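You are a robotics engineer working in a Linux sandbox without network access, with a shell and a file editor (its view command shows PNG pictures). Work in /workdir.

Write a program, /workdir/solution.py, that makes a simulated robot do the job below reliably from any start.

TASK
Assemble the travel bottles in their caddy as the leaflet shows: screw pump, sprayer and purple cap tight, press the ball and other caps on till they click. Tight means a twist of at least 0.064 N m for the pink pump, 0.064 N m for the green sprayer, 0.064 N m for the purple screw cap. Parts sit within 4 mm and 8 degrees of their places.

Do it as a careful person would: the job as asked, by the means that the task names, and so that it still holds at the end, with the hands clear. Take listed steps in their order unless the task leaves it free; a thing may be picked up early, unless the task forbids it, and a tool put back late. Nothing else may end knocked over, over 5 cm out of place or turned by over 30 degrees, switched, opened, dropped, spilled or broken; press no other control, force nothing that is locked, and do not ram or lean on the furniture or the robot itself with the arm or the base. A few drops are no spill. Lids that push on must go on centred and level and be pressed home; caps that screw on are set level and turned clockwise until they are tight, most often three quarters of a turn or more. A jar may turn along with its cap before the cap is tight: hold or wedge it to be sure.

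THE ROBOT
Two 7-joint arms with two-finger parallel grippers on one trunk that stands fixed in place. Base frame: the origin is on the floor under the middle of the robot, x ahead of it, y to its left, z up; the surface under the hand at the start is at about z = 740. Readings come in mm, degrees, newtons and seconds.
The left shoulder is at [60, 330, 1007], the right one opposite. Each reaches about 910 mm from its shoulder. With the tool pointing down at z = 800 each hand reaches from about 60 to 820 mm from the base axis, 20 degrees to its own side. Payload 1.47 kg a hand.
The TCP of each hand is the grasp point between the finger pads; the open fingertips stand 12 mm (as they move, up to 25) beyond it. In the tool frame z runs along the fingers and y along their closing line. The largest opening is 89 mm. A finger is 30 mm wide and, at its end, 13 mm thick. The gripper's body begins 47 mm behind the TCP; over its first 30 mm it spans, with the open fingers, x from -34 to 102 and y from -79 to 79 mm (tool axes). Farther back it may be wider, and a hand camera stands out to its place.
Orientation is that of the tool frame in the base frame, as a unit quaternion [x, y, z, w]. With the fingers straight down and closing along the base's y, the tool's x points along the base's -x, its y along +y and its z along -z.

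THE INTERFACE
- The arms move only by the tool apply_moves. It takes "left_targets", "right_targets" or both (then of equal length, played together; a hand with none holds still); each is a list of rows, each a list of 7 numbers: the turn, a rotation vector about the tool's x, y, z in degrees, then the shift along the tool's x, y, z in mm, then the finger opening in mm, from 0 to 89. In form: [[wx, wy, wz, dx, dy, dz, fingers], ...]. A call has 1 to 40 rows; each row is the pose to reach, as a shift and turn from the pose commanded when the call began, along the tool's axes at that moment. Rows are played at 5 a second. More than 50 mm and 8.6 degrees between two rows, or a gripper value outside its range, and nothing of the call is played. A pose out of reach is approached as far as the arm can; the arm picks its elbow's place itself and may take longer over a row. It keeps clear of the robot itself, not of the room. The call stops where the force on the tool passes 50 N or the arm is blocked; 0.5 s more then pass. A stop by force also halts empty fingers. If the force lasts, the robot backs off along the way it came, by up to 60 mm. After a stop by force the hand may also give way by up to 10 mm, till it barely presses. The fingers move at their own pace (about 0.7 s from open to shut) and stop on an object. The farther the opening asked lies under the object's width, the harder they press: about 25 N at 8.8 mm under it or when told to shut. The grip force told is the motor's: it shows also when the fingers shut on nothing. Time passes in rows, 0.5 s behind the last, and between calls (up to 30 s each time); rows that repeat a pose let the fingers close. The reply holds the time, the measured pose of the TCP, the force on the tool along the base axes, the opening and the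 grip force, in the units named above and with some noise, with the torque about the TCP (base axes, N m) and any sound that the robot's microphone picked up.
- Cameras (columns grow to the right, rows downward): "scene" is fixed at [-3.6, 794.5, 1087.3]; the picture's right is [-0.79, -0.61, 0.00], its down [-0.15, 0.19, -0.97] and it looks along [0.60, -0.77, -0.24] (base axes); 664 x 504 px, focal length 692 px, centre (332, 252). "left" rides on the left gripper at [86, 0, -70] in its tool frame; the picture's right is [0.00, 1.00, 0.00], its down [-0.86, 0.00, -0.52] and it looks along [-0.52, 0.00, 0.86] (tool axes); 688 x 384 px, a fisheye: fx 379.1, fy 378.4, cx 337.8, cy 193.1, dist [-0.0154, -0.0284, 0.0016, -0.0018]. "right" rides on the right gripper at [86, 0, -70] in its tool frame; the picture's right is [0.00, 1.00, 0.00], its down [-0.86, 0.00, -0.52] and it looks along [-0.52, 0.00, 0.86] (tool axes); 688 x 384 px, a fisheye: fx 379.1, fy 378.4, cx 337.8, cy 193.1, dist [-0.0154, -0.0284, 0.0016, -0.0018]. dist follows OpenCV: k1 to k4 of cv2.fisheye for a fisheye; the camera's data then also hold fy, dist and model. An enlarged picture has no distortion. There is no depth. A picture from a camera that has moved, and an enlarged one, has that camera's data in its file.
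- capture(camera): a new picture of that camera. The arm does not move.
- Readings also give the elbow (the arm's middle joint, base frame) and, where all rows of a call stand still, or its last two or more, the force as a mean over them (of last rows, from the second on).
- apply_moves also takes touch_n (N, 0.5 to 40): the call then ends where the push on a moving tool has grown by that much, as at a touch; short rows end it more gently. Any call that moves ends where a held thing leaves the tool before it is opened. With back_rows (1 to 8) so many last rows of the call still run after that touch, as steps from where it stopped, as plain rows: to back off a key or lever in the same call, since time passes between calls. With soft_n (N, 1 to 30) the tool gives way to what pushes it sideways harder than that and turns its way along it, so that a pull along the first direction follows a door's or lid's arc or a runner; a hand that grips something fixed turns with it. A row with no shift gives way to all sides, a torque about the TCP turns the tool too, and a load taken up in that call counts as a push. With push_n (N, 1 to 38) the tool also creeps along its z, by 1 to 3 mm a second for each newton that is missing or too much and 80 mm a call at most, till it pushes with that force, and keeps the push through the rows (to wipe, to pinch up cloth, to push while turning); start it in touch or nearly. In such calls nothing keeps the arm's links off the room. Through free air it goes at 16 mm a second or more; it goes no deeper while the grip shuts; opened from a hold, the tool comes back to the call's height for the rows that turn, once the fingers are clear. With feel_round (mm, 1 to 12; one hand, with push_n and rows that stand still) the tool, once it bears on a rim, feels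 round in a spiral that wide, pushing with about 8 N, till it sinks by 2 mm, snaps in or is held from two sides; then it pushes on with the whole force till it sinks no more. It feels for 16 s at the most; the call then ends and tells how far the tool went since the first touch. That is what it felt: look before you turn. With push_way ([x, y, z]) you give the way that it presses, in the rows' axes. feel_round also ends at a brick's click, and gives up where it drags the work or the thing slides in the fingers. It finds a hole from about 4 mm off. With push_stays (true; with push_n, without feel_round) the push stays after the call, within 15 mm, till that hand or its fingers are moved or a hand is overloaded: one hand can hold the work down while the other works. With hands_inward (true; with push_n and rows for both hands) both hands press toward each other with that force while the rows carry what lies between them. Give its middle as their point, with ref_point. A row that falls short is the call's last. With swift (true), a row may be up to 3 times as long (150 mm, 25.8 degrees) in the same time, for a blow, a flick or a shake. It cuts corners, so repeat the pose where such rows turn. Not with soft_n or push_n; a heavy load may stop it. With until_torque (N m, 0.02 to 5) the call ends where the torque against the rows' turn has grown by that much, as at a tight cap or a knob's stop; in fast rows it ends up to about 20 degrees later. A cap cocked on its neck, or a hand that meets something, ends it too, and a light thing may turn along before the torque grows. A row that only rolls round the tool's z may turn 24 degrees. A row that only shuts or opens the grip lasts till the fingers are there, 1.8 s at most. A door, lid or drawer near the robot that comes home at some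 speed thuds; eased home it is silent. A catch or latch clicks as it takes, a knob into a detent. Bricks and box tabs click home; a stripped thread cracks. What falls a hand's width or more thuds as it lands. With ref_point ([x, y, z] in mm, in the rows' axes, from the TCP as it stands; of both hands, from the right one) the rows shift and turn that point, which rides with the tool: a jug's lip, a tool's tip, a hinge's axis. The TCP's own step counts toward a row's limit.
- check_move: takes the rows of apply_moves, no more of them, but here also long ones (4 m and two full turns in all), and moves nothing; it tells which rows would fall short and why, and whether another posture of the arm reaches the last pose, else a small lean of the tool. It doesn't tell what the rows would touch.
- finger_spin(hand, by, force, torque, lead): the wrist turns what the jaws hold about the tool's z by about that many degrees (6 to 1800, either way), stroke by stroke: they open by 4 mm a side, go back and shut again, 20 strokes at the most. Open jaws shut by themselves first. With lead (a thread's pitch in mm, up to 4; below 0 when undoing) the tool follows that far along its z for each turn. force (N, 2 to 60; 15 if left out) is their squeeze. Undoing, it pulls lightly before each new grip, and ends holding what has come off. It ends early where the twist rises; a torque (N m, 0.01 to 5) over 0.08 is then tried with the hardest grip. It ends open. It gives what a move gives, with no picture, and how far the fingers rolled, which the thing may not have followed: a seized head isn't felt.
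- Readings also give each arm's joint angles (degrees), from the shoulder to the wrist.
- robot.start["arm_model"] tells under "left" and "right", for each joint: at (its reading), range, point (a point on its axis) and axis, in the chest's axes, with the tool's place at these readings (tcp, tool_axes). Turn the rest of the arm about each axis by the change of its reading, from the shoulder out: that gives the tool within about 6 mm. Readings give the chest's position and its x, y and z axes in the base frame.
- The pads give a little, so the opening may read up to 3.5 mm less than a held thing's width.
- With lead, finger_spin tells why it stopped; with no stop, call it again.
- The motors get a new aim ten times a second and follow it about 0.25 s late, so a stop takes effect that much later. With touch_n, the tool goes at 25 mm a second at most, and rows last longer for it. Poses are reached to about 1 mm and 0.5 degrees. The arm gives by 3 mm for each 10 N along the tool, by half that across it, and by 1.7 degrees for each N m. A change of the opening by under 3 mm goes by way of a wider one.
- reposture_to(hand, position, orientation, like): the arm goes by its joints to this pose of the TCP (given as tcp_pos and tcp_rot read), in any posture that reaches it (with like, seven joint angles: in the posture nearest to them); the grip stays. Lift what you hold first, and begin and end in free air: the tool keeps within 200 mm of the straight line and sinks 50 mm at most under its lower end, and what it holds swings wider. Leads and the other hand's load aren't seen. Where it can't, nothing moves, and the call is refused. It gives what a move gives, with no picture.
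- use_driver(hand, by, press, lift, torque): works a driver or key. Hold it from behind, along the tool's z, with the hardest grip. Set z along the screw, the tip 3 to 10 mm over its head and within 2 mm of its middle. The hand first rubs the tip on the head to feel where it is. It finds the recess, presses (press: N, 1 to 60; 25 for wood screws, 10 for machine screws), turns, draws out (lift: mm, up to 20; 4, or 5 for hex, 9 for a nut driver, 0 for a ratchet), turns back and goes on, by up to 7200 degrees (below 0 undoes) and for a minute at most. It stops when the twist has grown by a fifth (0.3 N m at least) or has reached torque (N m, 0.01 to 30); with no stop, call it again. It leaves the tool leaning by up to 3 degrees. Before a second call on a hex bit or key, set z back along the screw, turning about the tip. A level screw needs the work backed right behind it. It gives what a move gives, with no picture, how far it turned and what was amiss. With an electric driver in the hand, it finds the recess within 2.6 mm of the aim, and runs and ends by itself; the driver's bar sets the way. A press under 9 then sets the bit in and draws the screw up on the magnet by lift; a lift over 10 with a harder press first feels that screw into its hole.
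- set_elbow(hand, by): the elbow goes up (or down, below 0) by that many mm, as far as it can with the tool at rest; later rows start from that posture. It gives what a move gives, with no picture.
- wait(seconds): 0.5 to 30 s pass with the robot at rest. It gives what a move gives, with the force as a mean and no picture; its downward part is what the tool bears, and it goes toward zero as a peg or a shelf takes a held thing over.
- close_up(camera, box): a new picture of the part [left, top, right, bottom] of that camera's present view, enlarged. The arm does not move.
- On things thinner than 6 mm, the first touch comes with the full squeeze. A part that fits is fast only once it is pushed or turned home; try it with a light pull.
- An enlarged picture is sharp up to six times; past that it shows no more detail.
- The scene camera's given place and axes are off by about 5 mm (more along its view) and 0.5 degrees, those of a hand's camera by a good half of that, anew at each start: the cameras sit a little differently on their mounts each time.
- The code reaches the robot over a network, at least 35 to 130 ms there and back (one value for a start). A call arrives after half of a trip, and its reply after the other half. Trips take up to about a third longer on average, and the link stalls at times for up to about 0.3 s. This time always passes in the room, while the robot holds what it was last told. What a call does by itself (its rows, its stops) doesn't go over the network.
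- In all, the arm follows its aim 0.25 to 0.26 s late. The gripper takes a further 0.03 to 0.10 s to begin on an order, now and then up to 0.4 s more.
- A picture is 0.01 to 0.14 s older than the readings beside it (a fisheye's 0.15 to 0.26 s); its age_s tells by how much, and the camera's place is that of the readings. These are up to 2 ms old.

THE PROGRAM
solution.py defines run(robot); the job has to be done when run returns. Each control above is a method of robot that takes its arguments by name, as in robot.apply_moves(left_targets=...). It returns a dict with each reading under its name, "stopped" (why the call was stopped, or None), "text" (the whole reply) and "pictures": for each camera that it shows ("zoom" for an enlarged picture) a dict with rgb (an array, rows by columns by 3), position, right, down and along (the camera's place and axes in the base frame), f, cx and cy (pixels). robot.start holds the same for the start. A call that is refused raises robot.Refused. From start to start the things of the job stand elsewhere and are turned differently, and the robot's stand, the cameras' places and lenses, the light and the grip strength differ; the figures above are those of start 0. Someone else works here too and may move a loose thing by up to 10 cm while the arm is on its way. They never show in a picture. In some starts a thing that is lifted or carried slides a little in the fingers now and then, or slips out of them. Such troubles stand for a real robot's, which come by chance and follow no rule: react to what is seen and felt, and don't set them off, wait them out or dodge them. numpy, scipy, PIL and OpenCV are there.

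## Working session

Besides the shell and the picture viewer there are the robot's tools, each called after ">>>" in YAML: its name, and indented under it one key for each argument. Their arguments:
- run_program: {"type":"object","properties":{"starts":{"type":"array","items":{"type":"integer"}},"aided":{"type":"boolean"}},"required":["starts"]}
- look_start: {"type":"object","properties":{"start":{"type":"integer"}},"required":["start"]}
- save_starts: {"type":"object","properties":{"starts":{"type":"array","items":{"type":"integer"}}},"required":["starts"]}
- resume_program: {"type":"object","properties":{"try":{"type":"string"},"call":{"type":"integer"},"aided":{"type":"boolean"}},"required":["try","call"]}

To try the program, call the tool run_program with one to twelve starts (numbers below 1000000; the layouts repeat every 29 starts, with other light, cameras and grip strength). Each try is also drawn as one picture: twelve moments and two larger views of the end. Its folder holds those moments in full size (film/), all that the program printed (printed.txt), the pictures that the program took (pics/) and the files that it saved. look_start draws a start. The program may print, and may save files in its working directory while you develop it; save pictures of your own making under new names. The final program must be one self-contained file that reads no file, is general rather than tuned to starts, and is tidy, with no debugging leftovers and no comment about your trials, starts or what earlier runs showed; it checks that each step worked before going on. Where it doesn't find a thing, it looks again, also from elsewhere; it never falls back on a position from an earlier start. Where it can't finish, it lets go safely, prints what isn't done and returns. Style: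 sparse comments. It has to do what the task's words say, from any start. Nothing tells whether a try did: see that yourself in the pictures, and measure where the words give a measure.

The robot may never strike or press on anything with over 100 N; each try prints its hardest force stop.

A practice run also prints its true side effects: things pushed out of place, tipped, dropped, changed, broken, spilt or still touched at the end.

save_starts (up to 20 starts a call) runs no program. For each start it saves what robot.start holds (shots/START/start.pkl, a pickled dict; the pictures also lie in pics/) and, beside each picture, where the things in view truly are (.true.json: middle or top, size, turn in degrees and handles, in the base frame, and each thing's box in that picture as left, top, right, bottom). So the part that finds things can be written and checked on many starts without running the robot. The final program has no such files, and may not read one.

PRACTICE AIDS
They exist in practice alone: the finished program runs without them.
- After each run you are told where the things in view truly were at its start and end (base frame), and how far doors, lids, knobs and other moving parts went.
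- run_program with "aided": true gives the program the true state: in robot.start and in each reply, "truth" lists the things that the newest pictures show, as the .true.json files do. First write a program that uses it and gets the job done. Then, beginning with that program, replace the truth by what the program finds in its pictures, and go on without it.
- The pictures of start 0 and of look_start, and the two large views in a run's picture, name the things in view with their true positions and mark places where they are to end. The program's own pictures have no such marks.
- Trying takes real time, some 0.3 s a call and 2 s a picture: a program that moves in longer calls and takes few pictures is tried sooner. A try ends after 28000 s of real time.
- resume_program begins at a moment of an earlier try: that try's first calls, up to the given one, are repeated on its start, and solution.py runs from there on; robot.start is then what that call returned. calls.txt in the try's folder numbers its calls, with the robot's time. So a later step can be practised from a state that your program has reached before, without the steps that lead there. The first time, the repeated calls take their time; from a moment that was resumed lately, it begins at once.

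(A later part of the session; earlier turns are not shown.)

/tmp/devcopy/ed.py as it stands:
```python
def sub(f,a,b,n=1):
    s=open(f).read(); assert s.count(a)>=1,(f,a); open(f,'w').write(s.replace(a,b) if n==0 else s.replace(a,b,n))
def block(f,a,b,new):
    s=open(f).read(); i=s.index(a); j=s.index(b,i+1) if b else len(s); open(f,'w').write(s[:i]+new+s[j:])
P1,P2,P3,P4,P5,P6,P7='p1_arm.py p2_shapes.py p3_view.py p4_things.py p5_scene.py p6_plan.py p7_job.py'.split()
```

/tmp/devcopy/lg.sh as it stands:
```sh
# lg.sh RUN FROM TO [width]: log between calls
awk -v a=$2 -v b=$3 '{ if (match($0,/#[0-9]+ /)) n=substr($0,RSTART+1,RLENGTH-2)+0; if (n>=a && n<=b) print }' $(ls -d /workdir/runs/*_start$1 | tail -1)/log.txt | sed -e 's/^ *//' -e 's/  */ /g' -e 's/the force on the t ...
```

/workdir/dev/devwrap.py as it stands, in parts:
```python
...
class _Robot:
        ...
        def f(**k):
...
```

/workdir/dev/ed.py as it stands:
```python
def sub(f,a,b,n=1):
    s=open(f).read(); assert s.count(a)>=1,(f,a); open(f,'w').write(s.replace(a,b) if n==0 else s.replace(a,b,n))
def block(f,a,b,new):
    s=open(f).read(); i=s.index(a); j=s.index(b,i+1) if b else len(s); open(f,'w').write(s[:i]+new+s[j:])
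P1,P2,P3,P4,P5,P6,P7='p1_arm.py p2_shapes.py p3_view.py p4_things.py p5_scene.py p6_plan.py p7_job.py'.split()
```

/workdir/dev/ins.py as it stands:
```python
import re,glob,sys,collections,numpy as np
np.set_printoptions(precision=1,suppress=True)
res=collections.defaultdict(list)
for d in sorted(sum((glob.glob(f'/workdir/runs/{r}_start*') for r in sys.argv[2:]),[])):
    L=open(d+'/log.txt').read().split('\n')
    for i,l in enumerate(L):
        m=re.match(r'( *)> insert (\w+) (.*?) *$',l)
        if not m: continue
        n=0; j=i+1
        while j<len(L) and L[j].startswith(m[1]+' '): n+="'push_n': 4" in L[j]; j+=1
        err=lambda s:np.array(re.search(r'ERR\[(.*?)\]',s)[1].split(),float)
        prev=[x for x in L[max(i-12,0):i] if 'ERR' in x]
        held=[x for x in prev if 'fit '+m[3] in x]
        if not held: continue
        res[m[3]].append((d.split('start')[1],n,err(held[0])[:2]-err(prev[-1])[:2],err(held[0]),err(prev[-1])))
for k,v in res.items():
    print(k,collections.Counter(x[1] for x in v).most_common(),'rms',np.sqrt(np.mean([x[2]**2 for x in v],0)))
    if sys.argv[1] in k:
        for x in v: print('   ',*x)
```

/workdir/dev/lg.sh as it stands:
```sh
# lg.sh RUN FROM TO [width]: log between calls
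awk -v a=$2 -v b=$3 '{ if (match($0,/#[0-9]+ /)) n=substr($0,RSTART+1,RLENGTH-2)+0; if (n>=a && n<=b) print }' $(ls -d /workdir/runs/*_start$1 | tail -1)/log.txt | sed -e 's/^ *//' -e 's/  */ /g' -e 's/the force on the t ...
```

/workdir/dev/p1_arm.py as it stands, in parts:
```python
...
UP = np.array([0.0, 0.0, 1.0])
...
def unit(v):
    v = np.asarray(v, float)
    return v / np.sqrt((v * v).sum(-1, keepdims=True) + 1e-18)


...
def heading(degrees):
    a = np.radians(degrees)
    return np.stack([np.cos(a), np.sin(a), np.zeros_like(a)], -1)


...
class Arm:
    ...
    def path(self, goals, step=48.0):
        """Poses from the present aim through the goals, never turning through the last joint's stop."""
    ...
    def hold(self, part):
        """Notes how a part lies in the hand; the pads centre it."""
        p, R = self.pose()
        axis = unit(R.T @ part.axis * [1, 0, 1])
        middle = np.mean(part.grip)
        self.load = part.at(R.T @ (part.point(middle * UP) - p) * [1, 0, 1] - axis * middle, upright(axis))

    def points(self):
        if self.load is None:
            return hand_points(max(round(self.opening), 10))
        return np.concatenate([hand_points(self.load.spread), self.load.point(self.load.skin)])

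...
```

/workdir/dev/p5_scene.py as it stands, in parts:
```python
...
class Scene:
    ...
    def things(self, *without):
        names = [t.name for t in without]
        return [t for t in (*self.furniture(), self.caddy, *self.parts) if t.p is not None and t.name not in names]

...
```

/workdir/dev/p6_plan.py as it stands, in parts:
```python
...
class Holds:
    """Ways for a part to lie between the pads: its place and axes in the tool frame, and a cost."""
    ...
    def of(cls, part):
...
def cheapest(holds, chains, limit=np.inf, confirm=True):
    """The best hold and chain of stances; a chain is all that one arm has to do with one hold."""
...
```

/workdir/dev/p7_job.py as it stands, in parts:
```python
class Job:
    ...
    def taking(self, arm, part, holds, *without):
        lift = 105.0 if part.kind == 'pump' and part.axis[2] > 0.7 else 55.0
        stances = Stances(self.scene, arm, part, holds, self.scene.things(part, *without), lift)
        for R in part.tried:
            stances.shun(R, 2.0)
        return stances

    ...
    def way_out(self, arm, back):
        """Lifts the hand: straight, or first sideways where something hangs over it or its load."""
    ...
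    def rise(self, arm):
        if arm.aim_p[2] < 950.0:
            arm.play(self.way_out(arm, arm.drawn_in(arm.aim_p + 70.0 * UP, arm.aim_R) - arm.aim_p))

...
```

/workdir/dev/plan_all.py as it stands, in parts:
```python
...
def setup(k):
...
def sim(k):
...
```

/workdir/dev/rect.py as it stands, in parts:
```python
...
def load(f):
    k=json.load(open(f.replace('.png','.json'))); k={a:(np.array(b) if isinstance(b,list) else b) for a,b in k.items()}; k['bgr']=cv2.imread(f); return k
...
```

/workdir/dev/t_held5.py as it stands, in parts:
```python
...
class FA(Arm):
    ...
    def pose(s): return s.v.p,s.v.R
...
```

>>> run_program:
  starts: [242,243,237,277,279,280,282,283,285,286,287,289]
  aided: true

```text
start 242: the program ran to its end; ended at 1386 s after 1052 calls; force stops 0; side effects: none; picture: runs/032_start242/film.png
truly, at the start (base frame, mm): white bottle caddy middle [433.0, 300.0, 762.0], turned -64.0 degrees; pink travel bottle middle [247.0, 213.0, 786.0], turned -128.0 degrees; green travel bottle middle [247.0, 6.0, 786.0], turned -143.0 degrees; purple travel bottle middle [555.0, 19.0, 778.0], turned -76.0 degrees; pink pump middle [530.0, 226.0, 757.0], turned -43.0 degrees; pink bottle cap middle [382.0, -155.0, 762.0], turned -70.0 degrees; green sprayer middle [530.0, -104.0, 761.0], turned 82.0 degrees; green bottle cap middle [218.0, -130.0, 753.0], turned -94.0 degrees; white roller ball middle [470.0, -25.0, 769.0], turned -90.0 degrees; purple screw cap middle [260.0, -205.0, 763.0], turned -171.0 degrees; wooden pump rack middle [470.0, -100.0, 780.0], turned -90.0 degrees; lilac t-shirt middle [497.0, 548.0, 788.0]; white washing basket middle [475.0, 540.0, 785.0], turned -180.0 degrees; blue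 felt board middle [385.0, 60.0, 744.0], turned -90.0 degrees; travel bottle leaflet middle [697.0, 89.0, 873.0], turned -87.0 degrees
truly, at the end (base frame, mm): white bottle caddy middle [448.0, 271.0, 762.0], turned -65.0 degrees; pink travel bottle middle [423.0, 325.0, 790.0], turned -103.0 degrees; green travel bottle middle [448.0, 272.0, 790.0], turned -112.0 degrees; purple travel bottle middle [473.0, 217.0, 790.0], turned -48.0 degrees; pink pump middle [423.0, 325.0, 810.0], turned 48.0 degrees; pink bottle cap middle [423.0, 325.0, 847.0], turned 0.0 degrees; green sprayer middle [448.0, 272.0, 809.0], turned 126.0 degrees; green bottle cap middle [448.0, 272.0, 846.0], turned 144.0 degrees; purple screw cap middle [473.0, 217.0, 832.0], turned -105.0 degrees; lilac t-shirt middle [497.0, 548.0, 788.0]; white washing basket middle [475.0, 540.0, 785.0], turned -180.0 degrees; folded lilac t-shirt middle [419.0, -434.0, 769.0], turned -89.0 degrees; folded lilac t-shirt middle [436.0, -429.0, 749.0], turned -91.0 degrees
TROUBLE 509 the roller ball is caught
Setback: the roller ball is caught.
TROUBLE 571 the roller ball is caught
Setback: the roller ball is caught.
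TROUBLE 633 the roller ball is caught
Setback: the roller ball is caught.
TROUBLE 721 the roller ball is not where it was
Setback: the roller ball is not where it was.
All parts are in place and fast.
finished 9 calls 1052 sim 1385.8 cpu 174

start 243: the program ran to its end; ended at 1185 s after 929 calls; force stops 0; side effects: none; picture: runs/032_start243/film.png
truly, at the start (base frame, mm): white bottle caddy middle [557.0, 166.0, 762.0], turned -172.0 degrees; pink travel bottle middle [393.0, 285.0, 786.0], turned 166.0 degrees; green travel bottle middle [714.0, 136.0, 778.0], turned -84.0 degrees; purple travel bottle middle [411.0, 148.0, 786.0], turned -132.0 degrees; pink pump middle [535.0, -37.0, 760.0], turned 136.0 degrees; pink bottle cap middle [412.0, 216.0, 762.0], turned -34.0 degrees; green sprayer middle [395.0, -42.0, 761.0], turned -79.0 degrees; green bottle cap middle [491.0, -97.0, 761.0], turned 118.0 degrees; white roller ball middle [596.0, 65.0, 769.0], turned -91.0 degrees; purple screw cap middle [387.0, 93.0, 763.0], turned -131.0 degrees; wooden pump rack middle [595.0, -11.0, 780.0], turned -91.0 degrees; folded lilac t-shirt middle [569.0, -384.0, 769.0], turned -89.0 degrees; blue felt board middle [513.0, 151.0, 744.0], turned -91.0 degrees; folded lilac t-shirt middle [586.0, -379.0, 749.0], turned -91.0 degrees
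truly, at the end (base frame, mm): white bottle caddy middle [570.0, 159.0, 762.0], turned -173.0 degrees; pink travel bottle middle [630.0, 166.0, 790.0], turned 154.0 degrees; green travel bottle middle [570.0, 160.0, 790.0], turned -74.0 degrees; purple travel bottle middle [510.0, 152.0, 790.0], turned -128.0 degrees; pink pump middle [630.0, 166.0, 810.0], turned -139.0 degrees; pink bottle cap middle [630.0, 166.0, 847.0], turned -62.0 degrees; green sprayer middle [570.0, 160.0, 809.0], turned -37.0 degrees; green bottle cap middle [570.0, 160.0, 846.0], turned 130.0 degrees; white roller ball middle [510.0, 152.0, 832.0], turned 0.0 degrees; purple screw cap middle [510.0, 152.0, 832.0], turned -104.0 degrees; white washing basket middle [625.0, 590.0, 785.0], turned -180.0 degrees; lilac t-shirt middle [647.0, 598.0, 788.0]; folded lilac t-shirt middle [569.0, -384.0, 769.0], turned -89.0 degrees
TROUBLE 322 the pink pump is not where it was
Setback: the pink pump is not where it was.
TROUBLE 525 the roller ball is caught
Setback: the roller ball is caught.
TROUBLE 587 the roller ball is caught
Setback: the roller ball is caught.
TROUBLE 651 the roller ball is caught
Setback: the roller ball is caught.
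All parts are in place and fast.
finished 9 calls 929 sim 1184.7 cpu 154

start 237: the program ran to its end; ended at 1231 s after 963 calls; force stops 0; side effects: none; picture: runs/032_start237/film.png
truly, at the start (base frame, mm): white bottle caddy middle [466.0, -82.0, 762.0], turned -92.0 degrees; pink travel bottle middle [599.0, 13.0, 786.0], turned -96.0 degrees; green travel bottle middle [412.0, 165.0, 786.0], turned 141.0 degrees; purple travel bottle middle [376.0, -158.0, 786.0], turned 163.0 degrees; pink pump middle [537.0, -257.0, 761.0], turned -176.0 degrees; pink bottle cap middle [310.0, -52.0, 754.0], turned 91.0 degrees; green sprayer middle [402.0, -69.0, 761.0], turned 131.0 degrees; green bottle cap middle [617.0, -61.0, 761.0], turned 11.0 degrees; white roller ball middle [578.0, -172.0, 769.0], turned -92.0 degrees; purple screw cap middle [405.0, -381.0, 752.0], turned 177.0 degrees; wooden pump rack middle [576.0, -247.0, 780.0], turned -92.0 degrees; blue felt board middle [496.0, -84.0, 744.0], turned -92.0 degrees; travel bottle leaflet middle [804.0, -125.0, 873.0], turned -82.0 degrees; lilac t-shirt middle [597.0, 398.0, 788.0]; white washing basket middle [575.0, 390.0, 785.0], turned -180.0 degrees; folded lilac t-shirt middle [519.0, -584.0, 769.0], turned -89.0 degrees
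truly, at the end (base frame, mm): white bottle caddy middle [481.0, -78.0, 762.0], turned -92.0 degrees; pink travel bottle middle [483.0, -18.0, 790.0], turned -112.0 degrees; green travel bottle middle [481.0, -78.0, 790.0], turned 120.0 degrees; purple travel bottle middle [478.0, -138.0, 790.0], turned 165.0 degrees; pink pump middle [483.0, -18.0, 810.0], turned 1.0 degrees; pink bottle cap middle [483.0, -18.0, 847.0], turned 109.0 degrees; green sprayer middle [481.0, -78.0, 809.0], turned 17.0 degrees; green bottle cap middle [481.0, -78.0, 846.0], turned 31.0 degrees; white roller ball middle [478.0, -138.0, 832.0], turned -177.0 degrees; purple screw cap middle [478.0, -138.0, 832.0], turned 46.0 degrees; lilac t-shirt middle [597.0, 398.0, 788.0]; white washing basket middle [575.0, 390.0, 785.0], turned -180.0 degrees; folded lilac t-shirt middle [519.0, -584.0, 769.0], turned -89.0 degrees; folded lilac t-shirt middle [536.0, -579.0, 749.0], turned -91.0 degrees
TROUBLE 200 the pink pump cannot be put in place as it is held
Setback: the pink pump cannot be put in place as it is held.
TROUBLE 529 the roller ball is caught
Setback: the roller ball is caught.
TROUBLE 595 the roller ball is caught
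Setback: the roller ball is caught.
TROUBLE 664 the roller ball is caught
Setback: the roller ball is caught.
All parts are in place and fast.
finished 9 calls 963 sim 1230.6 cpu 151

start 277: the program ran to its end; ended at 1154 s after 909 calls; force stops 0; side effects: none; picture: runs/032_start277/film.png
truly, at the start (base frame, mm): white bottle caddy middle [405.0, -40.0, 762.0], turned -90.0 degrees; pink travel bottle middle [327.0, 238.0, 786.0], turned -83.0 degrees; green travel bottle middle [517.0, -53.0, 786.0], turned -127.0 degrees; purple travel bottle middle [526.0, 200.0, 786.0], turned 68.0 degrees; pink pump middle [337.0, -266.0, 761.0], turned -61.0 degrees; pink bottle cap middle [444.0, -200.0, 762.0], turned -8.0 degrees; green sprayer middle [609.0, -99.0, 758.0], turned -137.0 degrees; green bottle cap middle [594.0, -272.0, 753.0], turned -159.0 degrees; white roller ball middle [520.0, -125.0, 769.0], turned -90.0 degrees; purple screw cap middle [330.0, -148.0, 763.0], turned -10.0 degrees; blue felt board middle [435.0, -40.0, 744.0], turned -90.0 degrees; wooden pump rack middle [520.0, -200.0, 780.0], turned -90.0 degrees; folded lilac t-shirt middle [469.0, -534.0, 769.0], turned -89.0 degrees; folded lilac t-shirt middle [486.0, -529.0, 749.0], turned -91.0 degrees
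truly, at the end (base frame, mm): white bottle caddy middle [410.0, -41.0, 762.0], turned -91.0 degrees; pink travel bottle middle [411.0, 20.0, 790.0], turned -106.0 degrees; green travel bottle middle [410.0, -41.0, 790.0], turned -132.0 degrees; purple travel bottle middle [410.0, -101.0, 790.0], turned 31.0 degrees; pink pump middle [411.0, 20.0, 810.0], turned -105.0 degrees; pink bottle cap middle [444.0, -200.0, 762.0], turned -8.0 degrees; green sprayer middle [410.0, -41.0, 809.0], turned -172.0 degrees; green bottle cap middle [594.0, -272.0, 753.0], turned -159.0 degrees; white roller ball middle [531.0, -124.0, 769.0], turned -97.0 degrees; purple screw cap middle [330.0, -148.0, 763.0], turned -10.0 degrees; lilac t-shirt middle [547.0, 448.0, 788.0]; white washing basket middle [525.0, 440.0, 785.0], turned -180.0 degrees; folded lilac t-shirt middle [469.0, -534.0, 769.0], turned -89.0 degrees; folded lilac t-shirt middle [486.0, -529.0, 749.0], turned -91.0 degrees
TROUBLE 507 the roller ball is caught
Setback: the roller ball is caught.
TROUBLE 573 the roller ball is caught
Setback: the roller ball is caught.
TROUBLE 643 the roller ball is caught
Setback: the roller ball is caught.
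TROUBLE 709 the roller ball is caught
Setback: the roller ball is caught.
TROUBLE 774 the roller ball is caught
Setback: the roller ball is caught.
TROUBLE 839 the roller ball is caught
Setback: the roller ball is caught.
TROUBLE 901 something is in the way to the roller ball
Setback: something is in the way to the roller ball.
Not done: roller ball, purple screw cap, green cap, pink cap.
finished 5 calls 909 sim 1153.9 cpu 160

start 279: the program ran to its end; ended at 1425 s after 1116 calls; force stops 0; side effects: none; picture: runs/032_start279/film.png
truly, at the start (base frame, mm): white bottle caddy middle [357.0, 14.0, 762.0], turned -14.0 degrees; pink travel bottle middle [620.0, 166.0, 757.0], turned -91.0 degrees; green travel bottle middle [489.0, 228.0, 786.0], turned 72.0 degrees; purple travel bottle middle [438.0, 165.0, 786.0], turned -132.0 degrees; pink pump middle [574.0, -10.0, 754.0], turned 81.0 degrees; pink bottle cap middle [610.0, 45.0, 754.0], turned -69.0 degrees; green sprayer middle [637.0, -198.0, 758.0], turned 17.0 degrees; green bottle cap middle [514.0, 65.0, 761.0], turned -144.0 degrees; white roller ball middle [520.0, -25.0, 769.0], turned -90.0 degrees; purple screw cap middle [411.0, -132.0, 763.0], turned -25.0 degrees; wooden pump rack middle [520.0, -100.0, 780.0], turned -90.0 degrees; blue felt board middle [435.0, 60.0, 744.0], turned -90.0 degrees; travel bottle leaflet middle [751.0, -18.0, 873.0], turned -92.0 degrees; folded lilac t-shirt middle [469.0, -434.0, 769.0], turned -89.0 degrees; folded lilac t-shirt middle [486.0, -429.0, 749.0], turned -91.0 degrees
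truly, at the end (base frame, mm): white bottle caddy middle [374.0, 9.0, 762.0], turned -12.0 degrees; pink travel bottle middle [316.0, 22.0, 790.0], turned 137.0 degrees; green travel bottle middle [374.0, 10.0, 790.0], turned 41.0 degrees; purple travel bottle middle [433.0, -3.0, 790.0], turned -148.0 degrees; pink pump middle [316.0, 22.0, 810.0], turned -156.0 degrees; pink bottle cap middle [316.0, 22.0, 847.0], turned -47.0 degrees; green sprayer middle [374.0, 10.0, 809.0], turned 123.0 degrees; green bottle cap middle [374.0, 10.0, 846.0], turned -123.0 degrees; white roller ball middle [433.0, -3.0, 832.0], turned -178.0 degrees; purple screw cap middle [433.0, -3.0, 832.0], turned -60.0 degrees; lilac t-shirt middle [547.0, 548.0, 788.0]; white washing basket middle [525.0, 540.0, 785.0], turned -180.0 degrees; folded lilac t-shirt middle [469.0, -434.0, 769.0], turned -89.0 degrees; folded lilac t-shirt middle [486.0, -429.0, 749.0], turned -91.0 degrees
TROUBLE 504 the roller ball is caught
Setback: the roller ball is caught.
TROUBLE 565 the roller ball is caught
Setback: the roller ball is caught.
TROUBLE 626 the roller ball is caught
Setback: the roller ball is caught.
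TROUBLE 694 the roller ball is caught
Setback: the roller ball is caught.
TROUBLE 758 the roller ball is caught
Setback: the roller ball is caught.
TROUBLE 823 the roller ball is caught
Setback: the roller ball is caught.
All parts are in place and fast.
finished 9 calls 1116 sim 1424.9 cpu 213

start 280: the program ran to its end; ended at 1255 s after 982 calls; force stops 0; side effects: none; picture: runs/032_start280/film.png
truly, at the start (base frame, mm): white bottle caddy middle [388.0, -122.0, 762.0], turned 104.0 degrees; pink travel bottle middle [331.0, 46.0, 786.0], turned -125.0 degrees; green travel bottle middle [303.0, 137.0, 786.0], turned -171.0 degrees; purple travel bottle middle [506.0, 149.0, 786.0], turned 80.0 degrees; pink pump middle [596.0, -257.0, 754.0], turned 26.0 degrees; pink bottle cap middle [429.0, -325.0, 762.0], turned 153.0 degrees; green sprayer middle [550.0, 46.0, 761.0], turned 167.0 degrees; green bottle cap middle [567.0, -77.0, 761.0], turned 151.0 degrees; white roller ball middle [524.0, -133.0, 769.0], turned -89.0 degrees; purple screw cap middle [253.0, -95.0, 755.0], turned -117.0 degrees; blue felt board middle [437.0, -50.0, 744.0], turned -89.0 degrees; wooden pump rack middle [526.0, -209.0, 780.0], turned -89.0 degrees; lilac t-shirt middle [547.0, 448.0, 788.0]; white washing basket middle [525.0, 440.0, 785.0], turned -180.0 degrees; travel bottle leaflet middle [742.0, -58.0, 873.0], turned -93.0 degrees; folded lilac t-shirt middle [469.0, -534.0, 769.0], turned -89.0 degrees
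truly, at the end (base frame, mm): white bottle caddy middle [399.0, -118.0, 762.0], turned 104.0 degrees; pink travel bottle middle [414.0, -176.0, 790.0], turned -162.0 degrees; green travel bottle middle [398.0, -118.0, 790.0], turned -172.0 degrees; purple travel bottle middle [384.0, -60.0, 790.0], turned 46.0 degrees; pink pump middle [414.0, -176.0, 810.0], turned -123.0 degrees; pink bottle cap middle [414.0, -176.0, 847.0], turned 145.0 degrees; green sprayer middle [398.0, -118.0, 809.0], turned -72.0 degrees; green bottle cap middle [398.0, -118.0, 846.0], turned 153.0 degrees; white roller ball middle [384.0, -60.0, 832.0], turned -66.0 degrees; purple screw cap middle [384.0, -60.0, 832.0], turned -151.0 degrees; lilac t-shirt middle [547.0, 448.0, 788.0]; white washing basket middle [525.0, 440.0, 785.0], turned -180.0 degrees; folded lilac t-shirt middle [469.0, -534.0, 769.0], turned -89.0 degrees; folded lilac t-shirt middle [486.0, -529.0, 749.0], turned -91.0 degrees
TROUBLE 491 the roller ball is caught
Setback: the roller ball is caught.
TROUBLE 557 the roller ball is caught
Setback: the roller ball is caught.
TROUBLE 623 the roller ball is caught
Setback: the roller ball is caught.
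TROUBLE 682 something is in the way to the roller ball
Setback: something is in the way to the roller ball.
All parts are in place and fast.
finished 9 calls 982 sim 1255.3 cpu 157

start 282: the program ran to its end; ended at 1201 s after 922 calls; force stops 0; side effects: none; picture: runs/032_start282/film.png
truly, at the start (base frame, mm): white bottle caddy middle [397.0, -3.0, 762.0], turned 176.0 degrees; pink travel bottle middle [381.0, -97.0, 786.0], turned -37.0 degrees; green travel bottle middle [457.0, 123.0, 786.0], turned -14.0 degrees; purple travel bottle middle [612.0, 50.0, 786.0], turned 99.0 degrees; pink pump middle [460.0, -366.0, 761.0], turned -152.0 degrees; pink bottle cap middle [374.0, -237.0, 762.0], turned -36.0 degrees; green sprayer middle [633.0, -174.0, 758.0], turned 57.0 degrees; green bottle cap middle [318.0, -289.0, 753.0], turned 133.0 degrees; white roller ball middle [570.0, -175.0, 769.0], turned -90.0 degrees; purple screw cap middle [597.0, -98.0, 763.0], turned 82.0 degrees; wooden pump rack middle [570.0, -250.0, 780.0], turned -90.0 degrees; folded lilac t-shirt middle [519.0, -584.0, 769.0], turned -89.0 degrees; folded lilac t-shirt middle [536.0, -579.0, 749.0], turned -91.0 degrees; blue felt board middle [485.0, -90.0, 744.0], turned -90.0 degrees
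truly, at the end (base frame, mm): white bottle caddy middle [425.0, 1.0, 762.0], turned 176.0 degrees; pink travel bottle middle [484.0, -4.0, 790.0], turned -38.0 degrees; green travel bottle middle [424.0, 0.0, 790.0], turned -25.0 degrees; purple travel bottle middle [366.0, 5.0, 790.0], turned 77.0 degrees; pink pump middle [484.0, -4.0, 810.0], turned -60.0 degrees; pink bottle cap middle [375.0, -236.0, 762.0], turned -36.0 degrees; green sprayer middle [424.0, 0.0, 809.0], turned -39.0 degrees; green bottle cap middle [318.0, -289.0, 753.0], turned 133.0 degrees; white roller ball middle [575.0, -174.0, 772.0], turned -107.0 degrees; purple screw cap middle [598.0, -98.0, 763.0], turned 82.0 degrees; lilac t-shirt middle [597.0, 398.0, 788.0]; white washing basket middle [575.0, 390.0, 785.0], turned -180.0 degrees; folded lilac t-shirt middle [519.0, -584.0, 769.0], turned -89.0 degrees; folded lilac t-shirt middle [536.0, -579.0, 749.0], turned -91.0 degrees
TROUBLE 499 the roller ball is caught
Setback: the roller ball is caught.
TROUBLE 568 the roller ball is caught
Setback: the roller ball is caught.
TROUBLE 640 the roller ball is caught
Setback: the roller ball is caught.
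TROUBLE 710 the roller ball is caught
Setback: the roller ball is caught.
TROUBLE 775 something is in the way to the roller ball
Setback: something is in the way to the roller ball.
TROUBLE 844 the roller ball is caught
Setback: the roller ball is caught.
TROUBLE 914 the roller ball is caught
Setback: the roller ball is caught.
Not done: roller ball, purple screw cap, green cap, pink cap.
finished 5 calls 922 sim 1200.9 cpu 132

start 283: the program ran to its end; ended at 1100 s after 891 calls; force stops 0; side effects: none; picture: runs/032_start283/film.png
truly, at the start (base frame, mm): white bottle caddy middle [458.0, 79.0, 762.0], turned -92.0 degrees; pink travel bottle middle [632.0, 252.0, 786.0], turned -60.0 degrees; green travel bottle middle [376.0, 94.0, 786.0], turned 75.0 degrees; purple travel bottle middle [365.0, 325.0, 786.0], turned 37.0 degrees; pink pump middle [666.0, 187.0, 754.0], turned -165.0 degrees; pink bottle cap middle [350.0, 5.0, 762.0], turned 132.0 degrees; green sprayer middle [528.0, 58.0, 761.0], turned 38.0 degrees; green bottle cap middle [491.0, 217.0, 761.0], turned -5.0 degrees; white roller ball middle [569.0, -10.0, 769.0], turned -92.0 degrees; purple screw cap middle [358.0, -148.0, 763.0], turned -81.0 degrees; wooden pump rack middle [566.0, -86.0, 780.0], turned -92.0 degrees; blue felt board middle [488.0, 78.0, 744.0], turned -92.0 degrees; folded lilac t-shirt middle [519.0, -434.0, 769.0], turned -89.0 degrees; folded lilac t-shirt middle [536.0, -429.0, 749.0], turned -91.0 degrees; lilac t-shirt middle [597.0, 548.0, 788.0]; white washing basket middle [575.0, 540.0, 785.0], turned -180.0 degrees
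truly, at the end (base frame, mm): white bottle caddy middle [466.0, 75.0, 762.0], turned -94.0 degrees; pink travel bottle middle [469.0, 136.0, 790.0], turned -82.0 degrees; green travel bottle middle [466.0, 75.0, 790.0], turned 64.0 degrees; purple travel bottle middle [463.0, 15.0, 790.0], turned -19.0 degrees; pink pump middle [469.0, 136.0, 810.0], turned -91.0 degrees; pink bottle cap middle [350.0, 5.0, 762.0], turned 132.0 degrees; green sprayer middle [466.0, 75.0, 809.0], turned -109.0 degrees; green bottle cap middle [492.0, 217.0, 761.0], turned -5.0 degrees; white roller ball middle [568.0, -11.0, 776.0], turned -101.0 degrees; purple screw cap middle [359.0, -148.0, 763.0], turned -81.0 degrees; folded lilac t-shirt middle [519.0, -434.0, 769.0], turned -89.0 degrees; lilac t-shirt middle [597.0, 548.0, 788.0]; white washing basket middle [575.0, 540.0, 785.0], turned -180.0 degrees; folded lilac t-shirt middle [536.0, -429.0, 749.0], turned -91.0 degrees
TROUBLE 510 the roller ball is caught
Setback: the roller ball is caught.
TROUBLE 575 the roller ball is caught
Setback: the roller ball is caught.
TROUBLE 639 the roller ball is caught
Setback: the roller ball is caught.
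TROUBLE 705 the roller ball is caught
Setback: the roller ball is caught.
TROUBLE 766 the roller ball is caught
Setback: the roller ball is caught.
TROUBLE 829 the roller ball is caught
Setback: the roller ball is caught.
TROUBLE 883 the roller ball is not where it was
Setback: the roller ball is not where it was.
Not done: roller ball, purple screw cap, green cap, pink cap.
finished 5 calls 891 sim 1100.4 cpu 160

start 285: the program ran to its end; ended at 1356 s after 1079 calls; force stops 0; side effects: none; picture: runs/032_start285/film.png
truly, at the start (base frame, mm): white bottle caddy middle [515.0, -9.0, 762.0], turned 98.0 degrees; pink travel bottle middle [700.0, -20.0, 786.0], turned 0.0 degrees; green travel bottle middle [659.0, 105.0, 786.0], turned 112.0 degrees; purple travel bottle middle [627.0, 20.0, 786.0], turned 107.0 degrees; pink pump middle [756.0, -140.0, 752.0], turned 86.0 degrees; pink bottle cap middle [549.0, -300.0, 762.0], turned -113.0 degrees; green sprayer middle [458.0, -237.0, 766.0], turned -115.0 degrees; green bottle cap middle [598.0, -365.0, 761.0], turned 37.0 degrees; white roller ball middle [670.0, -175.0, 769.0], turned -90.0 degrees; purple screw cap middle [430.0, -79.0, 755.0], turned -20.0 degrees; wooden pump rack middle [670.0, -250.0, 780.0], turned -90.0 degrees; blue felt board middle [585.0, -90.0, 744.0], turned -90.0 degrees; white washing basket middle [675.0, 390.0, 785.0], turned -180.0 degrees; lilac t-shirt middle [697.0, 398.0, 788.0]
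truly, at the end (base frame, mm): white bottle caddy middle [528.0, -6.0, 762.0], turned 97.0 degrees; pink travel bottle middle [536.0, -65.0, 790.0], turned -1.0 degrees; green travel bottle middle [528.0, -6.0, 790.0], turned 89.0 degrees; purple travel bottle middle [521.0, 53.0, 790.0], turned 85.0 degrees; pink pump middle [536.0, -65.0, 810.0], turned 118.0 degrees; pink bottle cap middle [536.0, -65.0, 847.0], turned -88.0 degrees; green sprayer middle [528.0, -6.0, 809.0], turned 157.0 degrees; green bottle cap middle [528.0, -6.0, 846.0], turned 59.0 degrees; white roller ball middle [521.0, 53.0, 832.0], turned 37.0 degrees; purple screw cap middle [521.0, 53.0, 832.0], turned -92.0 degrees; lilac t-shirt middle [697.0, 398.0, 788.0]; white washing basket middle [675.0, 390.0, 785.0], turned -180.0 degrees; folded lilac t-shirt middle [619.0, -584.0, 769.0], turned -89.0 degrees; folded lilac t-shirt middle [636.0, -579.0, 749.0], turned -91.0 degrees
TROUBLE 507 the roller ball is caught
Setback: the roller ball is caught.
TROUBLE 576 the roller ball is caught
Setback: the roller ball is caught.
TROUBLE 642 the roller ball is caught
Setback: the roller ball is caught.
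TROUBLE 704 something is in the way to the roller ball
Setback: something is in the way to the roller ball.
TROUBLE 773 the roller ball is caught
Setback: the roller ball is caught.
All parts are in place and fast.
finished 9 calls 1079 sim 1355.5 cpu 144

start 286: the program ran to its end; ended at 1119 s after 842 calls; force stops 0; side effects: none; picture: runs/032_start286/film.png
truly, at the start (base frame, mm): white bottle caddy middle [656.0, 20.0, 762.0], turned 175.0 degrees; pink travel bottle middle [473.0, 237.0, 786.0], turned -129.0 degrees; green travel bottle middle [582.0, 174.0, 786.0], turned -142.0 degrees; purple travel bottle middle [639.0, 242.0, 786.0], turned -53.0 degrees; pink pump middle [591.0, 95.0, 762.0], turned -174.0 degrees; pink bottle cap middle [496.0, -305.0, 762.0], turned -107.0 degrees; green sprayer middle [637.0, -227.0, 767.0], turned 95.0 degrees; green bottle cap middle [424.0, -261.0, 753.0], turned -97.0 degrees; white roller ball middle [680.0, -122.0, 769.0], turned -90.0 degrees; purple screw cap middle [761.0, -61.0, 752.0], turned 85.0 degrees; wooden pump rack middle [680.0, -198.0, 780.0], turned -90.0 degrees; blue felt board middle [595.0, -37.0, 744.0], turned -90.0 degrees
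truly, at the end (base frame, mm): white bottle caddy middle [627.0, 44.0, 762.0], turned 174.0 degrees; pink travel bottle middle [686.0, 39.0, 790.0], turned -145.0 degrees; green travel bottle middle [626.0, 44.0, 790.0], turned -153.0 degrees; purple travel bottle middle [568.0, 50.0, 790.0], turned -74.0 degrees; pink pump middle [686.0, 39.0, 810.0], turned 0.0 degrees; pink bottle cap middle [496.0, -306.0, 762.0], turned -107.0 degrees; green sprayer middle [626.0, 44.0, 809.0], turned 137.0 degrees; green bottle cap middle [424.0, -261.0, 753.0], turned -97.0 degrees; white roller ball middle [686.0, -122.0, 769.0], turned -91.0 degrees; purple screw cap middle [761.0, -61.0, 752.0], turned 85.0 degrees; white washing basket middle [675.0, 440.0, 785.0], turned -180.0 degrees; folded lilac t-shirt middle [619.0, -534.0, 769.0], turned -89.0 degrees; lilac t-shirt middle [697.0, 448.0, 788.0]
TROUBLE 471 the roller ball is caught
Setback: the roller ball is caught.
TROUBLE 529 something is in the way to the roller ball
Setback: something is in the way to the roller ball.
TROUBLE 595 the roller ball is caught
Setback: the roller ball is caught.
TROUBLE 657 the roller ball is caught
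Setback: the roller ball is caught.
TROUBLE 714 the roller ball is not where it was
Setback: the roller ball is not where it was.
TROUBLE 778 the roller ball is caught
Setback: the roller ball is caught.
TROUBLE 834 the roller ball is not where it was
Setback: the roller ball is not where it was.
Not done: roller ball, purple screw cap, green cap, pink cap.
finished 5 calls 842 sim 1119.2 cpu 125

start 287: the program ran to its end; ended at 1447 s after 1094 calls; force stops 0; side effects: none; picture: runs/032_start287/film.png
truly, at the start (base frame, mm): white bottle caddy middle [513.0, 257.0, 762.0], turned -171.0 degrees; pink travel bottle middle [453.0, 171.0, 786.0], turned -75.0 degrees; green travel bottle middle [640.0, 164.0, 786.0], turned 52.0 degrees; purple travel bottle middle [447.0, -42.0, 786.0], turned 156.0 degrees; pink pump middle [549.0, -19.0, 761.0], turned 165.0 degrees; pink bottle cap middle [546.0, -91.0, 762.0], turned 75.0 degrees; green sprayer middle [540.0, -141.0, 761.0], turned 21.0 degrees; green bottle cap middle [579.0, 100.0, 761.0], turned -25.0 degrees; white roller ball middle [629.0, 18.0, 769.0], turned -92.0 degrees; purple screw cap middle [379.0, -42.0, 753.0], turned 82.0 degrees; wooden pump rack middle [627.0, -57.0, 780.0], turned -92.0 degrees; folded lilac t-shirt middle [569.0, -384.0, 769.0], turned -89.0 degrees; folded lilac t-shirt middle [586.0, -379.0, 749.0], turned -91.0 degrees; blue felt board middle [546.0, 105.0, 744.0], turned -92.0 degrees
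truly, at the end (base frame, mm): white bottle caddy middle [531.0, 255.0, 762.0], turned -171.0 degrees; pink travel bottle middle [591.0, 264.0, 790.0], turned -62.0 degrees; green travel bottle middle [531.0, 254.0, 790.0], turned 53.0 degrees; purple travel bottle middle [471.0, 246.0, 790.0], turned -173.0 degrees; pink pump middle [591.0, 264.0, 810.0], turned -148.0 degrees; pink bottle cap middle [591.0, 264.0, 847.0], turned 125.0 degrees; green sprayer middle [531.0, 254.0, 809.0], turned -104.0 degrees; green bottle cap middle [531.0, 254.0, 846.0], turned 19.0 degrees; white roller ball middle [471.0, 246.0, 832.0], turned 24.0 degrees; purple screw cap middle [471.0, 246.0, 832.0], turned -8.0 degrees; white washing basket middle [625.0, 590.0, 785.0], turned -180.0 degrees; lilac t-shirt middle [647.0, 598.0, 788.0]; folded lilac t-shirt middle [569.0, -384.0, 769.0], turned -89.0 degrees
TROUBLE 453 the roller ball is caught
Setback: the roller ball is caught.
TROUBLE 514 the roller ball is caught
Setback: the roller ball is caught.
TROUBLE 577 the roller ball is caught
Setback: the roller ball is caught.
TROUBLE 639 something is in the way to the roller ball
Setback: something is in the way to the roller ball.
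TROUBLE 701 the roller ball is caught
Setback: the roller ball is caught.
TROUBLE 763 the roller ball is caught
Setback: the roller ball is caught.
All parts are in place and fast.
finished 9 calls 1094 sim 1446.8 cpu 161

start 289: the program ran to its end; ended at 1100 s after 841 calls; force stops 0; side effects: none; picture: runs/032_start289/film.png
truly, at the start (base frame, mm): white bottle caddy middle [489.0, 80.0, 762.0], turned -51.0 degrees; pink travel bottle middle [543.0, 219.0, 786.0], turned -161.0 degrees; green travel bottle middle [579.0, 368.0, 778.0], turned -120.0 degrees; purple travel bottle middle [559.0, 283.0, 786.0], turned -162.0 degrees; pink pump middle [710.0, 148.0, 761.0], turned -47.0 degrees; pink bottle cap middle [530.0, -57.0, 762.0], turned -90.0 degrees; green sprayer middle [654.0, 103.0, 761.0], turned 75.0 degrees; green bottle cap middle [681.0, -253.0, 753.0], turned 174.0 degrees; white roller ball middle [670.0, -25.0, 769.0], turned -90.0 degrees; purple screw cap middle [424.0, -39.0, 752.0], turned 87.0 degrees; wooden pump rack middle [670.0, -101.0, 780.0], turned -90.0 degrees; blue felt board middle [585.0, 60.0, 744.0], turned -90.0 degrees
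truly, at the end (base frame, mm): white bottle caddy middle [502.0, 78.0, 762.0], turned -51.0 degrees; pink travel bottle middle [464.0, 126.0, 790.0], turned 152.0 degrees; green travel bottle middle [502.0, 79.0, 790.0], turned 140.0 degrees; purple travel bottle middle [539.0, 31.0, 790.0], turned 170.0 degrees; pink pump middle [464.0, 126.0, 810.0], turned -61.0 degrees; pink bottle cap middle [530.0, -57.0, 762.0], turned -90.0 degrees; green sprayer middle [502.0, 79.0, 809.0], turned -127.0 degrees; green bottle cap middle [681.0, -253.0, 753.0], turned 174.0 degrees; white roller ball middle [677.0, -26.0, 769.0], turned -104.0 degrees; purple screw cap middle [424.0, -39.0, 752.0], turned 87.0 degrees
TROUBLE 462 the roller ball is caught
Setback: the roller ball is caught.
TROUBLE 525 the roller ball is caught
Setback: the roller ball is caught.
TROUBLE 586 the roller ball is caught
Setback: the roller ball is caught.
TROUBLE 651 the roller ball is caught
Setback: the roller ball is caught.
TROUBLE 714 the roller ball is caught
Setback: the roller ball is caught.
TROUBLE 771 something is in the way to the roller ball
Setback: something is in the way to the roller ball.
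TROUBLE 833 the roller ball is caught
Setback: the roller ball is caught.
Not done: roller ball, purple screw cap, green cap, pink cap.
finished 5 calls 841 sim 1100.2 cpu 137
```

```bash
cd /workdir/dev; bash lg.sh 243 518 530 230; grep -n -A22 "def way_out" p7_job.py
```

```text
#518 l 2 t670 [597.3 63.8 794.1] F [-0.2 0.1 0.3] Tz -0.02 w 24.6 g 0.1 j [ 8 39 23 95 -19 50 -18] 
#519 l 2 t671 [596.4 64.2 793.1] F [ 0.7 -0.2 0.5] Tz 0.01 w 24.6 g 0.0 j [ 8 39 23 96 -19 49 -18] 
#520 l 1 t672 [596.4 64.2 793.1] F [-0.9 -1. -0.5] Tz 0.0 w 15.4 g 28.1 j [ 8 39 23 96 -19 49 -18] 
#521 l 1 t673 [597. 64.3 799.6] F [-0.3 -0.5 -0.5] Tz 0.02 w 15.4 g 27.8 j [ 8 38 23 95 -18 50 -19] 
> way_out left [ 0. 0. 25.]
= way_out (([609.9 64.2 799.2],yaw-56/lean0),([623.3 64.2 799.2],yaw-56/lean0),([636.6 64.2 799.2],yaw-56/lean0),([636.6 64.2 811.7],yaw-56/lean0)) cpu 0.2
#522 l 5 {'touch_n': 2.5} t674 [599.7 64.2 799.5] F [ 0. 0.6 -0.5] Tz -0.01 w 15.4 g 28.3 j [ 8 38 23 94 -18 50 -19] ["stopped in row 1 (left hand): the force on the tool changed by as much as was asked; the commanded pose now lie
#523 l 1 {'touch_n': 3.0} t675 [597.5 64.5 793.2] F [1.3 0.6 0.7] Tz 0.01 w 15.4 g 27.6 j [ 8 39 22 95 -19 49 -18] 
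> release left roller ball
#524 l 1 t676 [596.3 64.5 792.9] F [ 0. 0. -0.6] Tz -0.03 w 24.6 g 0.1 j [ 8 39 23 95 -19 50 -18] 
#525 l 3 t677 [595.5 63.5 843.5] F [-0.1 0.1 -0.1] Tz -0.02 w 24.6 g 0.0 j [ 7 34 24 94 -16 55 -20] 
!! TROUBLE the roller ball is caught
> withdraw
#526 l 1 t678 [595.5 63.5 843.4] F [-0.7 0.8 0.3] Tz 0.01 w 34.9 g 0.0 j [ 7 34 24 94 -16 55 -20] 
> rise left
> way_out left [ 0. 0. 70.]
= way_out (([596.3 64. 860.6],yaw-56/lean0),([596.3 64. 878.1],yaw-56/lean0),([596.3 64. 895.6],yaw-56/lean0),([596.3 64. 913.1],yaw-56/lean0)) cpu 0.2
#527 l 4 t680 [595.8 63.9 913.8] F [ 0.8 -0.2 0.4] Tz -0.02 w 34.9 g 0.0 j [ 6 29 25 89 -14 64 -22] 
#528 r 1 t681 [ 300.4 -601.8 1060.4] F [-0.9 -0.7 0.5] Tz 0.0 w 54.8 g 0.0 j [-10 -27 -31 124 -14 81 13] 
> rise right
> survey 0.00
> route left [ 300. 600. 1060.] yaw48/lean0
#530 l 14 t685 [ 304.4 598.8 1058.7] F [-0.7 -0.3 -0.2] Tz -0.01 w 34.9 g 0.0 j [-37 -23 -9 124 -4 78 4] 
> survey_views 0.00
272:    def way_out(self, arm, back):
273-        """Lifts the hand: straight, or first sideways where something hangs over it or its load."""
274-        scene, points, ways = self.scene, arm.points(), []
275-        things = [t for t in scene.things() if t.gap(arm.aim_p + points @ arm.aim_R.T).min() > -2.5]
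276-        for side in [np.zeros(3), *(far * h for far in (40.0, 75.0) for h in heading(np.arange(0.0, 360.0, 45.0)))]:
277-            goals = arm.aim_p + [np.zeros(3), side, side + back, side + back + 50.0 * UP]
278-            p = np.concatenate([np.linspace(a, b, 24) for a, b in zip(goals, goals[1:])])
279-            room = scene.room(points, p, np.tile(arm.aim_R, (len(p), 1, 1)), things, 4.0)
280-            merit = 3.0 * min(room[24:].min(), 1.5) + 3.0 * min(room[:24].min() - min(room[0], 1.5), 0.0) + room[24:].mean()
281-            ways.append((merit - np.linalg.norm(side) / 20, goals[2 - side.any():3]))
282-        return arm.path([(p, arm.aim_R) for p in max(ways, key=lambda way: way[0])[1]], 20.0)
283-
284-    def rise(self, arm):
285-        if arm.aim_p[2] < 950.0:
286-            arm.play(self.way_out(arm, arm.drawn_in(arm.aim_p + 70.0 * UP, arm.aim_R) - arm.aim_p))
287-
288-    def check_load(self, arm, view):
289-        """Measures how the part lies in the hand. A large shift is a slide along the fingers; the pads allow none sideways."""
290-        before, axes = arm.held(), view.R
291-        kept, slid = before.shaded(), before.shaded()
292-        twist = (2.0, 1.0, 2.0) if before.kind == 'pump' else 0.5
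293-        score = fit(kept, [view], (3, 2, 1.5, 1), (0.8 if before.kind == 'ball' else 0.3, 1.0, 0.25), twist, axes=axes)
294-        aside = (kept.centre - view.p) @ axes[:, 1]
```

```bash
cd /workdir/dev; python3 - <<'E'
from ed import *
block(P7,"    def way_out(self, arm, back):","    def rise(self",'''    def way_out(self, arm, back):
        """Lifts the hand: straight, or first sideways where something hangs over it or its load."""
        scene, ways = self.scene, []
        for side in [np.zeros(3), *(far * h for far in (40.0, 75.0) for h in heading(np.arange(0.0, 360.0, 45.0)))]:
            goals = arm.aim_p + [np.zeros(3), side, side + back, side + back + 50.0 * UP]
            p = np.concatenate([np.linspace(a, b, 24) for a, b in zip(goals, goals[1:])])
            room = scene.room(arm.points(), p, np.tile(arm.aim_R, (len(p), 1, 1)), scene.things(), 2.0)
            ways.append((room.min() - np.linalg.norm(side) / 50, goals[2 - side.any():3]))
        return arm.path([(p, arm.aim_R) for p in max(ways, key=lambda way: way[0])[1]], 20.0)

''')
E
cat plan_all.py | head -40; cat fake.py | head -40
```

```text
exec(open('/workdir/dev/ex.py').read())
import os
class Rob:
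    Refused=KeyError
    def __init__(s,k): s.start=pickle.load(open(f'/workdir/shots/{k}/start.pkl','rb'))
    def check_move(s,**k): return {'text':''}
def setup(k):
    job=Job(Rob(k)); sc=job.scene; T=truth(k); V=[a.first_view for a in job.arms]
    for a in job.arms: a.cast=colour_cast(V)
    def put(t,name,z,dyaw=0,off=(0,0,0)):
        q=T[name]; t.R=turn([0,0,q['yaw']+dyaw]); t.p=np.array([*q['centre'][:2],z])-t.R@off
    put(sc.board,'blue felt board',748); put(sc.rack,'wooden pump rack',748); put(sc.caddy,'white bottle caddy',748)
    if 'travel bottle leaflet' in T: put(sc.leaflet,'travel bottle leaflet',740,90,(96,0,0))
    else: sc.leaflet.p=sc.board.p+[235,20,-8]
    sc.basket.p=sc.board.p+[90,475,-8]; sc.shirt.p=sc.board.p+[40,-495,-8]
    if 'lilac t-shirt' in T: sc.basket.p=np.array([*T['lilac t-shirt']['centre'][:2],740])-[22,8,0]
    if 'folded lilac t-shirt' in T: sc.shirt.p=np.array([*T['folded lilac t-shirt']['centre'][:2],740])
    for part in sc.parts:
        t=T[TN.get(part.name,part.name)]; m=(part.corners.min(0)+part.corners.max(0))/2; best=None
        if part.kind=='ball': part.p=sc.rack.point(HOLDER); continue
        for s in((1,-1) if t['tilt']>5 else (1,)):
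            a=np.cos(np.radians(t['tilt']))*UP+np.sin(np.radians(t['tilt']))*heading(np.array(t['yaw']+90.*s)); R=upright(a)
            q=part.at(np.array(t['centre'])-R@m,R); sc_=fit(q.at(q.p,q.R),V,(5,3),4,2)
            if best is None or sc_>best[0]: best=sc_,q
        part.p,part.R=best[1].p,best[1].R
    ds=[d for d in sorted(glob.glob('/workdir/runs/0*_start*')) if int(d.split('start')[1])%29==k and d.split('/')[-1][:3] in('016','019') and os.path.exists(d+'/meta.pkl')]
    if ds:
        m=pickle.load(open(ds[-1]+'/meta.pkl','rb'))['things']
        for t in [sc.board,*sc.things()]:
            if t.name in m: t.p,t.R=m[t.name]
    job.make_room=lambda arm:None
    return job
def desc(found):
    c,h,ch=found
    return '%s c%.1f '%(ch[0].arm.side[0],c)+'/'.join('%.0f'%angle(s.pose(h)[1][:,2],-UP) for s in ch)
def sim(k):
    job=setup(k); sc=job.scene; out=[]; t0=time.process_time()
    job.study=lambda *a:None
    def take(part,found):
        arm=found[2][0].arm; arm.part=part; out.append(f'{part.name}:{desc(found)}'+('' if found[2][0].part.radius==part.radius else ' r%.1f'%found[2][0].part.radius)); part.p=None; return arm
import sys; sys.path.insert(0,'/workdir/dev')
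from dl import *; from cat import cat
class FakeArm:
    def __init__(s,side): s.side=side; s.mount=np.zeros(6); s.cur=None
    def pose(s): return s.cur['pose']
    def reading(s,n): return s.cur['width']
def views(View,run):
    D=load(run); arms={s:FakeArm(s) for s in('left','right')}; V=[]
    for d in D:
        a=arms[d['side']]; a.cur=d; v=View(a,d['pic']); v.tag=d['tag']; v.truth={t['name']:t for t in d['truth'] or []}; V.append(v)
    return V,arms
import pickle
from truth import truth
def start_views(View,k):
    s=pickle.load(open(f'/workdir/shots/{k}/start.pkl','rb')); V=[]
    for side in('left','right'):
        a=FakeArm(side); a.cur=dict(pose=(np.array(s[side+'_tcp_pos']),Rotation.from_quat(s[side+'_tcp_rot']).as_matrix()),width=88)
        V.append(View(a,s['pictures'][side]))
    return V
from scipy.spatial.transform import Rotation
```

```bash
cd /workdir/dev; python3 ins.py pump 032 | cut -c1-150; grep -c "met something\|did not go" /workdir/runs/032*/log.txt | grep -v ":0"; for d in /workdir/runs/032*; do grep -A12 "> thread" $d/log.txt | grep -c "touch_n.*stopped"; done | tr '\n' ' '; grep -h -A1 "> way_out" /workdir/runs/032_start242/log.txt | grep "= way_out" | cut -c1-170 | head -8
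```

```text
pink bottle [(1, 12)] rms [0.7 0.9]
green bottle [(1, 12)] rms [0.7 0.6]
purple bottle [(1, 12)] rms [0.9 0.6]
pink pump [(1, 12)] rms [1.2 0.8]
    237 1 [1.6 1.2] [ 2.7  0.3 -0.2] [ 1.1 -0.9 -0.8]
    242 1 [ 0.4 -0.1] [ 0.1 -0.1 -0.6] [-0.3 -0.  -1.1]
    243 1 [0.9 1.5] [0.3 0.7 0.1] [-0.6 -0.8 -0.2]
    277 1 [ 0.9 -0.5] [-0.3  0.3  0.8] [-1.2  0.8 -1.4]
    279 1 [1.  0.1] [ 0.3  0.6 -0.2] [-0.7  0.5 -0.5]
    280 1 [-0.1 -0. ] [-0.6 -0.  -0. ] [-0.5  0.  -0.3]
    282 1 [1.8 0.3] [0.3 0.6 0.8] [-1.5  0.3 -1.3]
    283 1 [1.  1.2] [0.7 1.3 0.5] [-0.3  0.1 -0.4]
    285 1 [-0.6  0.4] [ 0.2  0.6 -0.4] [ 0.8  0.2 -0.5]
    286 1 [0.1 1.3] [-0.7  0.5 -0.3] [-0.8 -0.8 -0.2]
    287 1 [-2.5 -0.3] [-1.6 -0.2  0.1] [ 0.9  0.1 -0. ]
    289 1 [0.1 0.4] [-0.3  0.8  0.4] [-0.4  0.4 -0.6]
green sprayer [(1, 11), (2, 1)] rms [1.1 0.6]
roller ball [(1, 7)] rms [1.  0.8]
purple screw cap [(1, 6), (3, 1)] rms [0.8 1. ]
green cap [(1, 7)] rms [0.7 0.4]
pink cap [(1, 7)] rms [0.6 0.5]
0 0 0 0 0 0 0 0 0 0 0 0     = way_out (([253.9 207.  824.4],yaw-32/lean20),([253.9 207.  836.9],yaw-32/lean20)) cpu 0.2
    = way_out (([246.9   6.9 825.1],yaw-60/lean0),([246.9   6.9 837.6],yaw-60/lean0)) cpu 0.2
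    = way_out (([555.1  18.7 812.5],yaw-47/lean0),([555.1  18.7 825. ],yaw-47/lean0)) cpu 0.2
    = way_out (([548.1 232.  792. ],yaw-150/lean9),([548.9 230.7 804.4],yaw-150/lean9)) cpu 0.3
    = way_out (([324.6  -7.5 796.1],yaw-90/lean55),([324.6  -7.5 808.6],yaw-90/lean55)) cpu 0.3
    = way_out (([ 523.4 -102.   794.2],yaw-6/lean1),([ 523.4 -102.   806.7],yaw-6/lean1)) cpu 0.2
       = way_out (([ 532.8 -111.4  806.6],yaw-6/lean1),([ 542.3 -120.9  806.6],yaw-6/lean1),([ 551.7 -130.3  806.6],yaw-6/lean1),([ 551.7 -130.3  824.1],yaw-6/lean1)) cpu
    = way_out (([323.2  -3.7 795.4],yaw-90/lean59),([323.2  -3.7 807.9],yaw-90/lean59)) cpu 0.3
```

```bash
cd /workdir/dev; cat > t_out.py <<'E'
src=open('/workdir/dev/plan_all.py').read(); exec(src[:src.index('def sim(')])
for k in range(int(sys.argv[1]),29,2):
    job=setup(k); sc=job.scene; out=[]
    for part in sc.parts:
        holds=Holds.of(part); f=cheapest(holds,[[job.taking(a,part,holds)] for a in job.arms],np.inf,False)
        if not f: out.append(part.name+':none'); continue
        st=f[2][0]; arm=st.arm; p,R,back=st.pose(f[1]); keep=part.p
        for dz in (6,3):
            arm.pose=lambda:(p,R); part.p=keep; arm.hold(part); part.p=None; arm.opening=0
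            arm.aim_p,arm.aim_R=p+dz*unit(back),R
            path=job.way_out(arm,back-30*unit(back)); d=path[-1][0]-arm.aim_p-(back-30*unit(back))
            if np.linalg.norm(d)>1: out.append('%s dz%d side %s'%(part.name,dz,d.round()))
        part.p=keep; arm.load=None
    print(k,out,flush=True)
E
(python3 t_out.py 0 > o0.txt 2>&1 & python3 t_out.py 1 > o1.txt 2>&1; wait); sort -n o0.txt o1.txt | grep -v "\[\]$"
```

```text
2 ['pink pump:none', 'green sprayer:none']
5 ['pink pump:none']
10 ['green sprayer dz6 side [ 28. -28.   0.]', 'green sprayer dz3 side [ 28. -28.   0.]']
15 ['green sprayer:none']
18 ['green sprayer:none']
19 ['pink pump:none']
25 ['green sprayer dz6 side [-28.  28.   0.]', 'green sprayer dz3 side [-28.  28.   0.]']
28 ['green sprayer:none']
```

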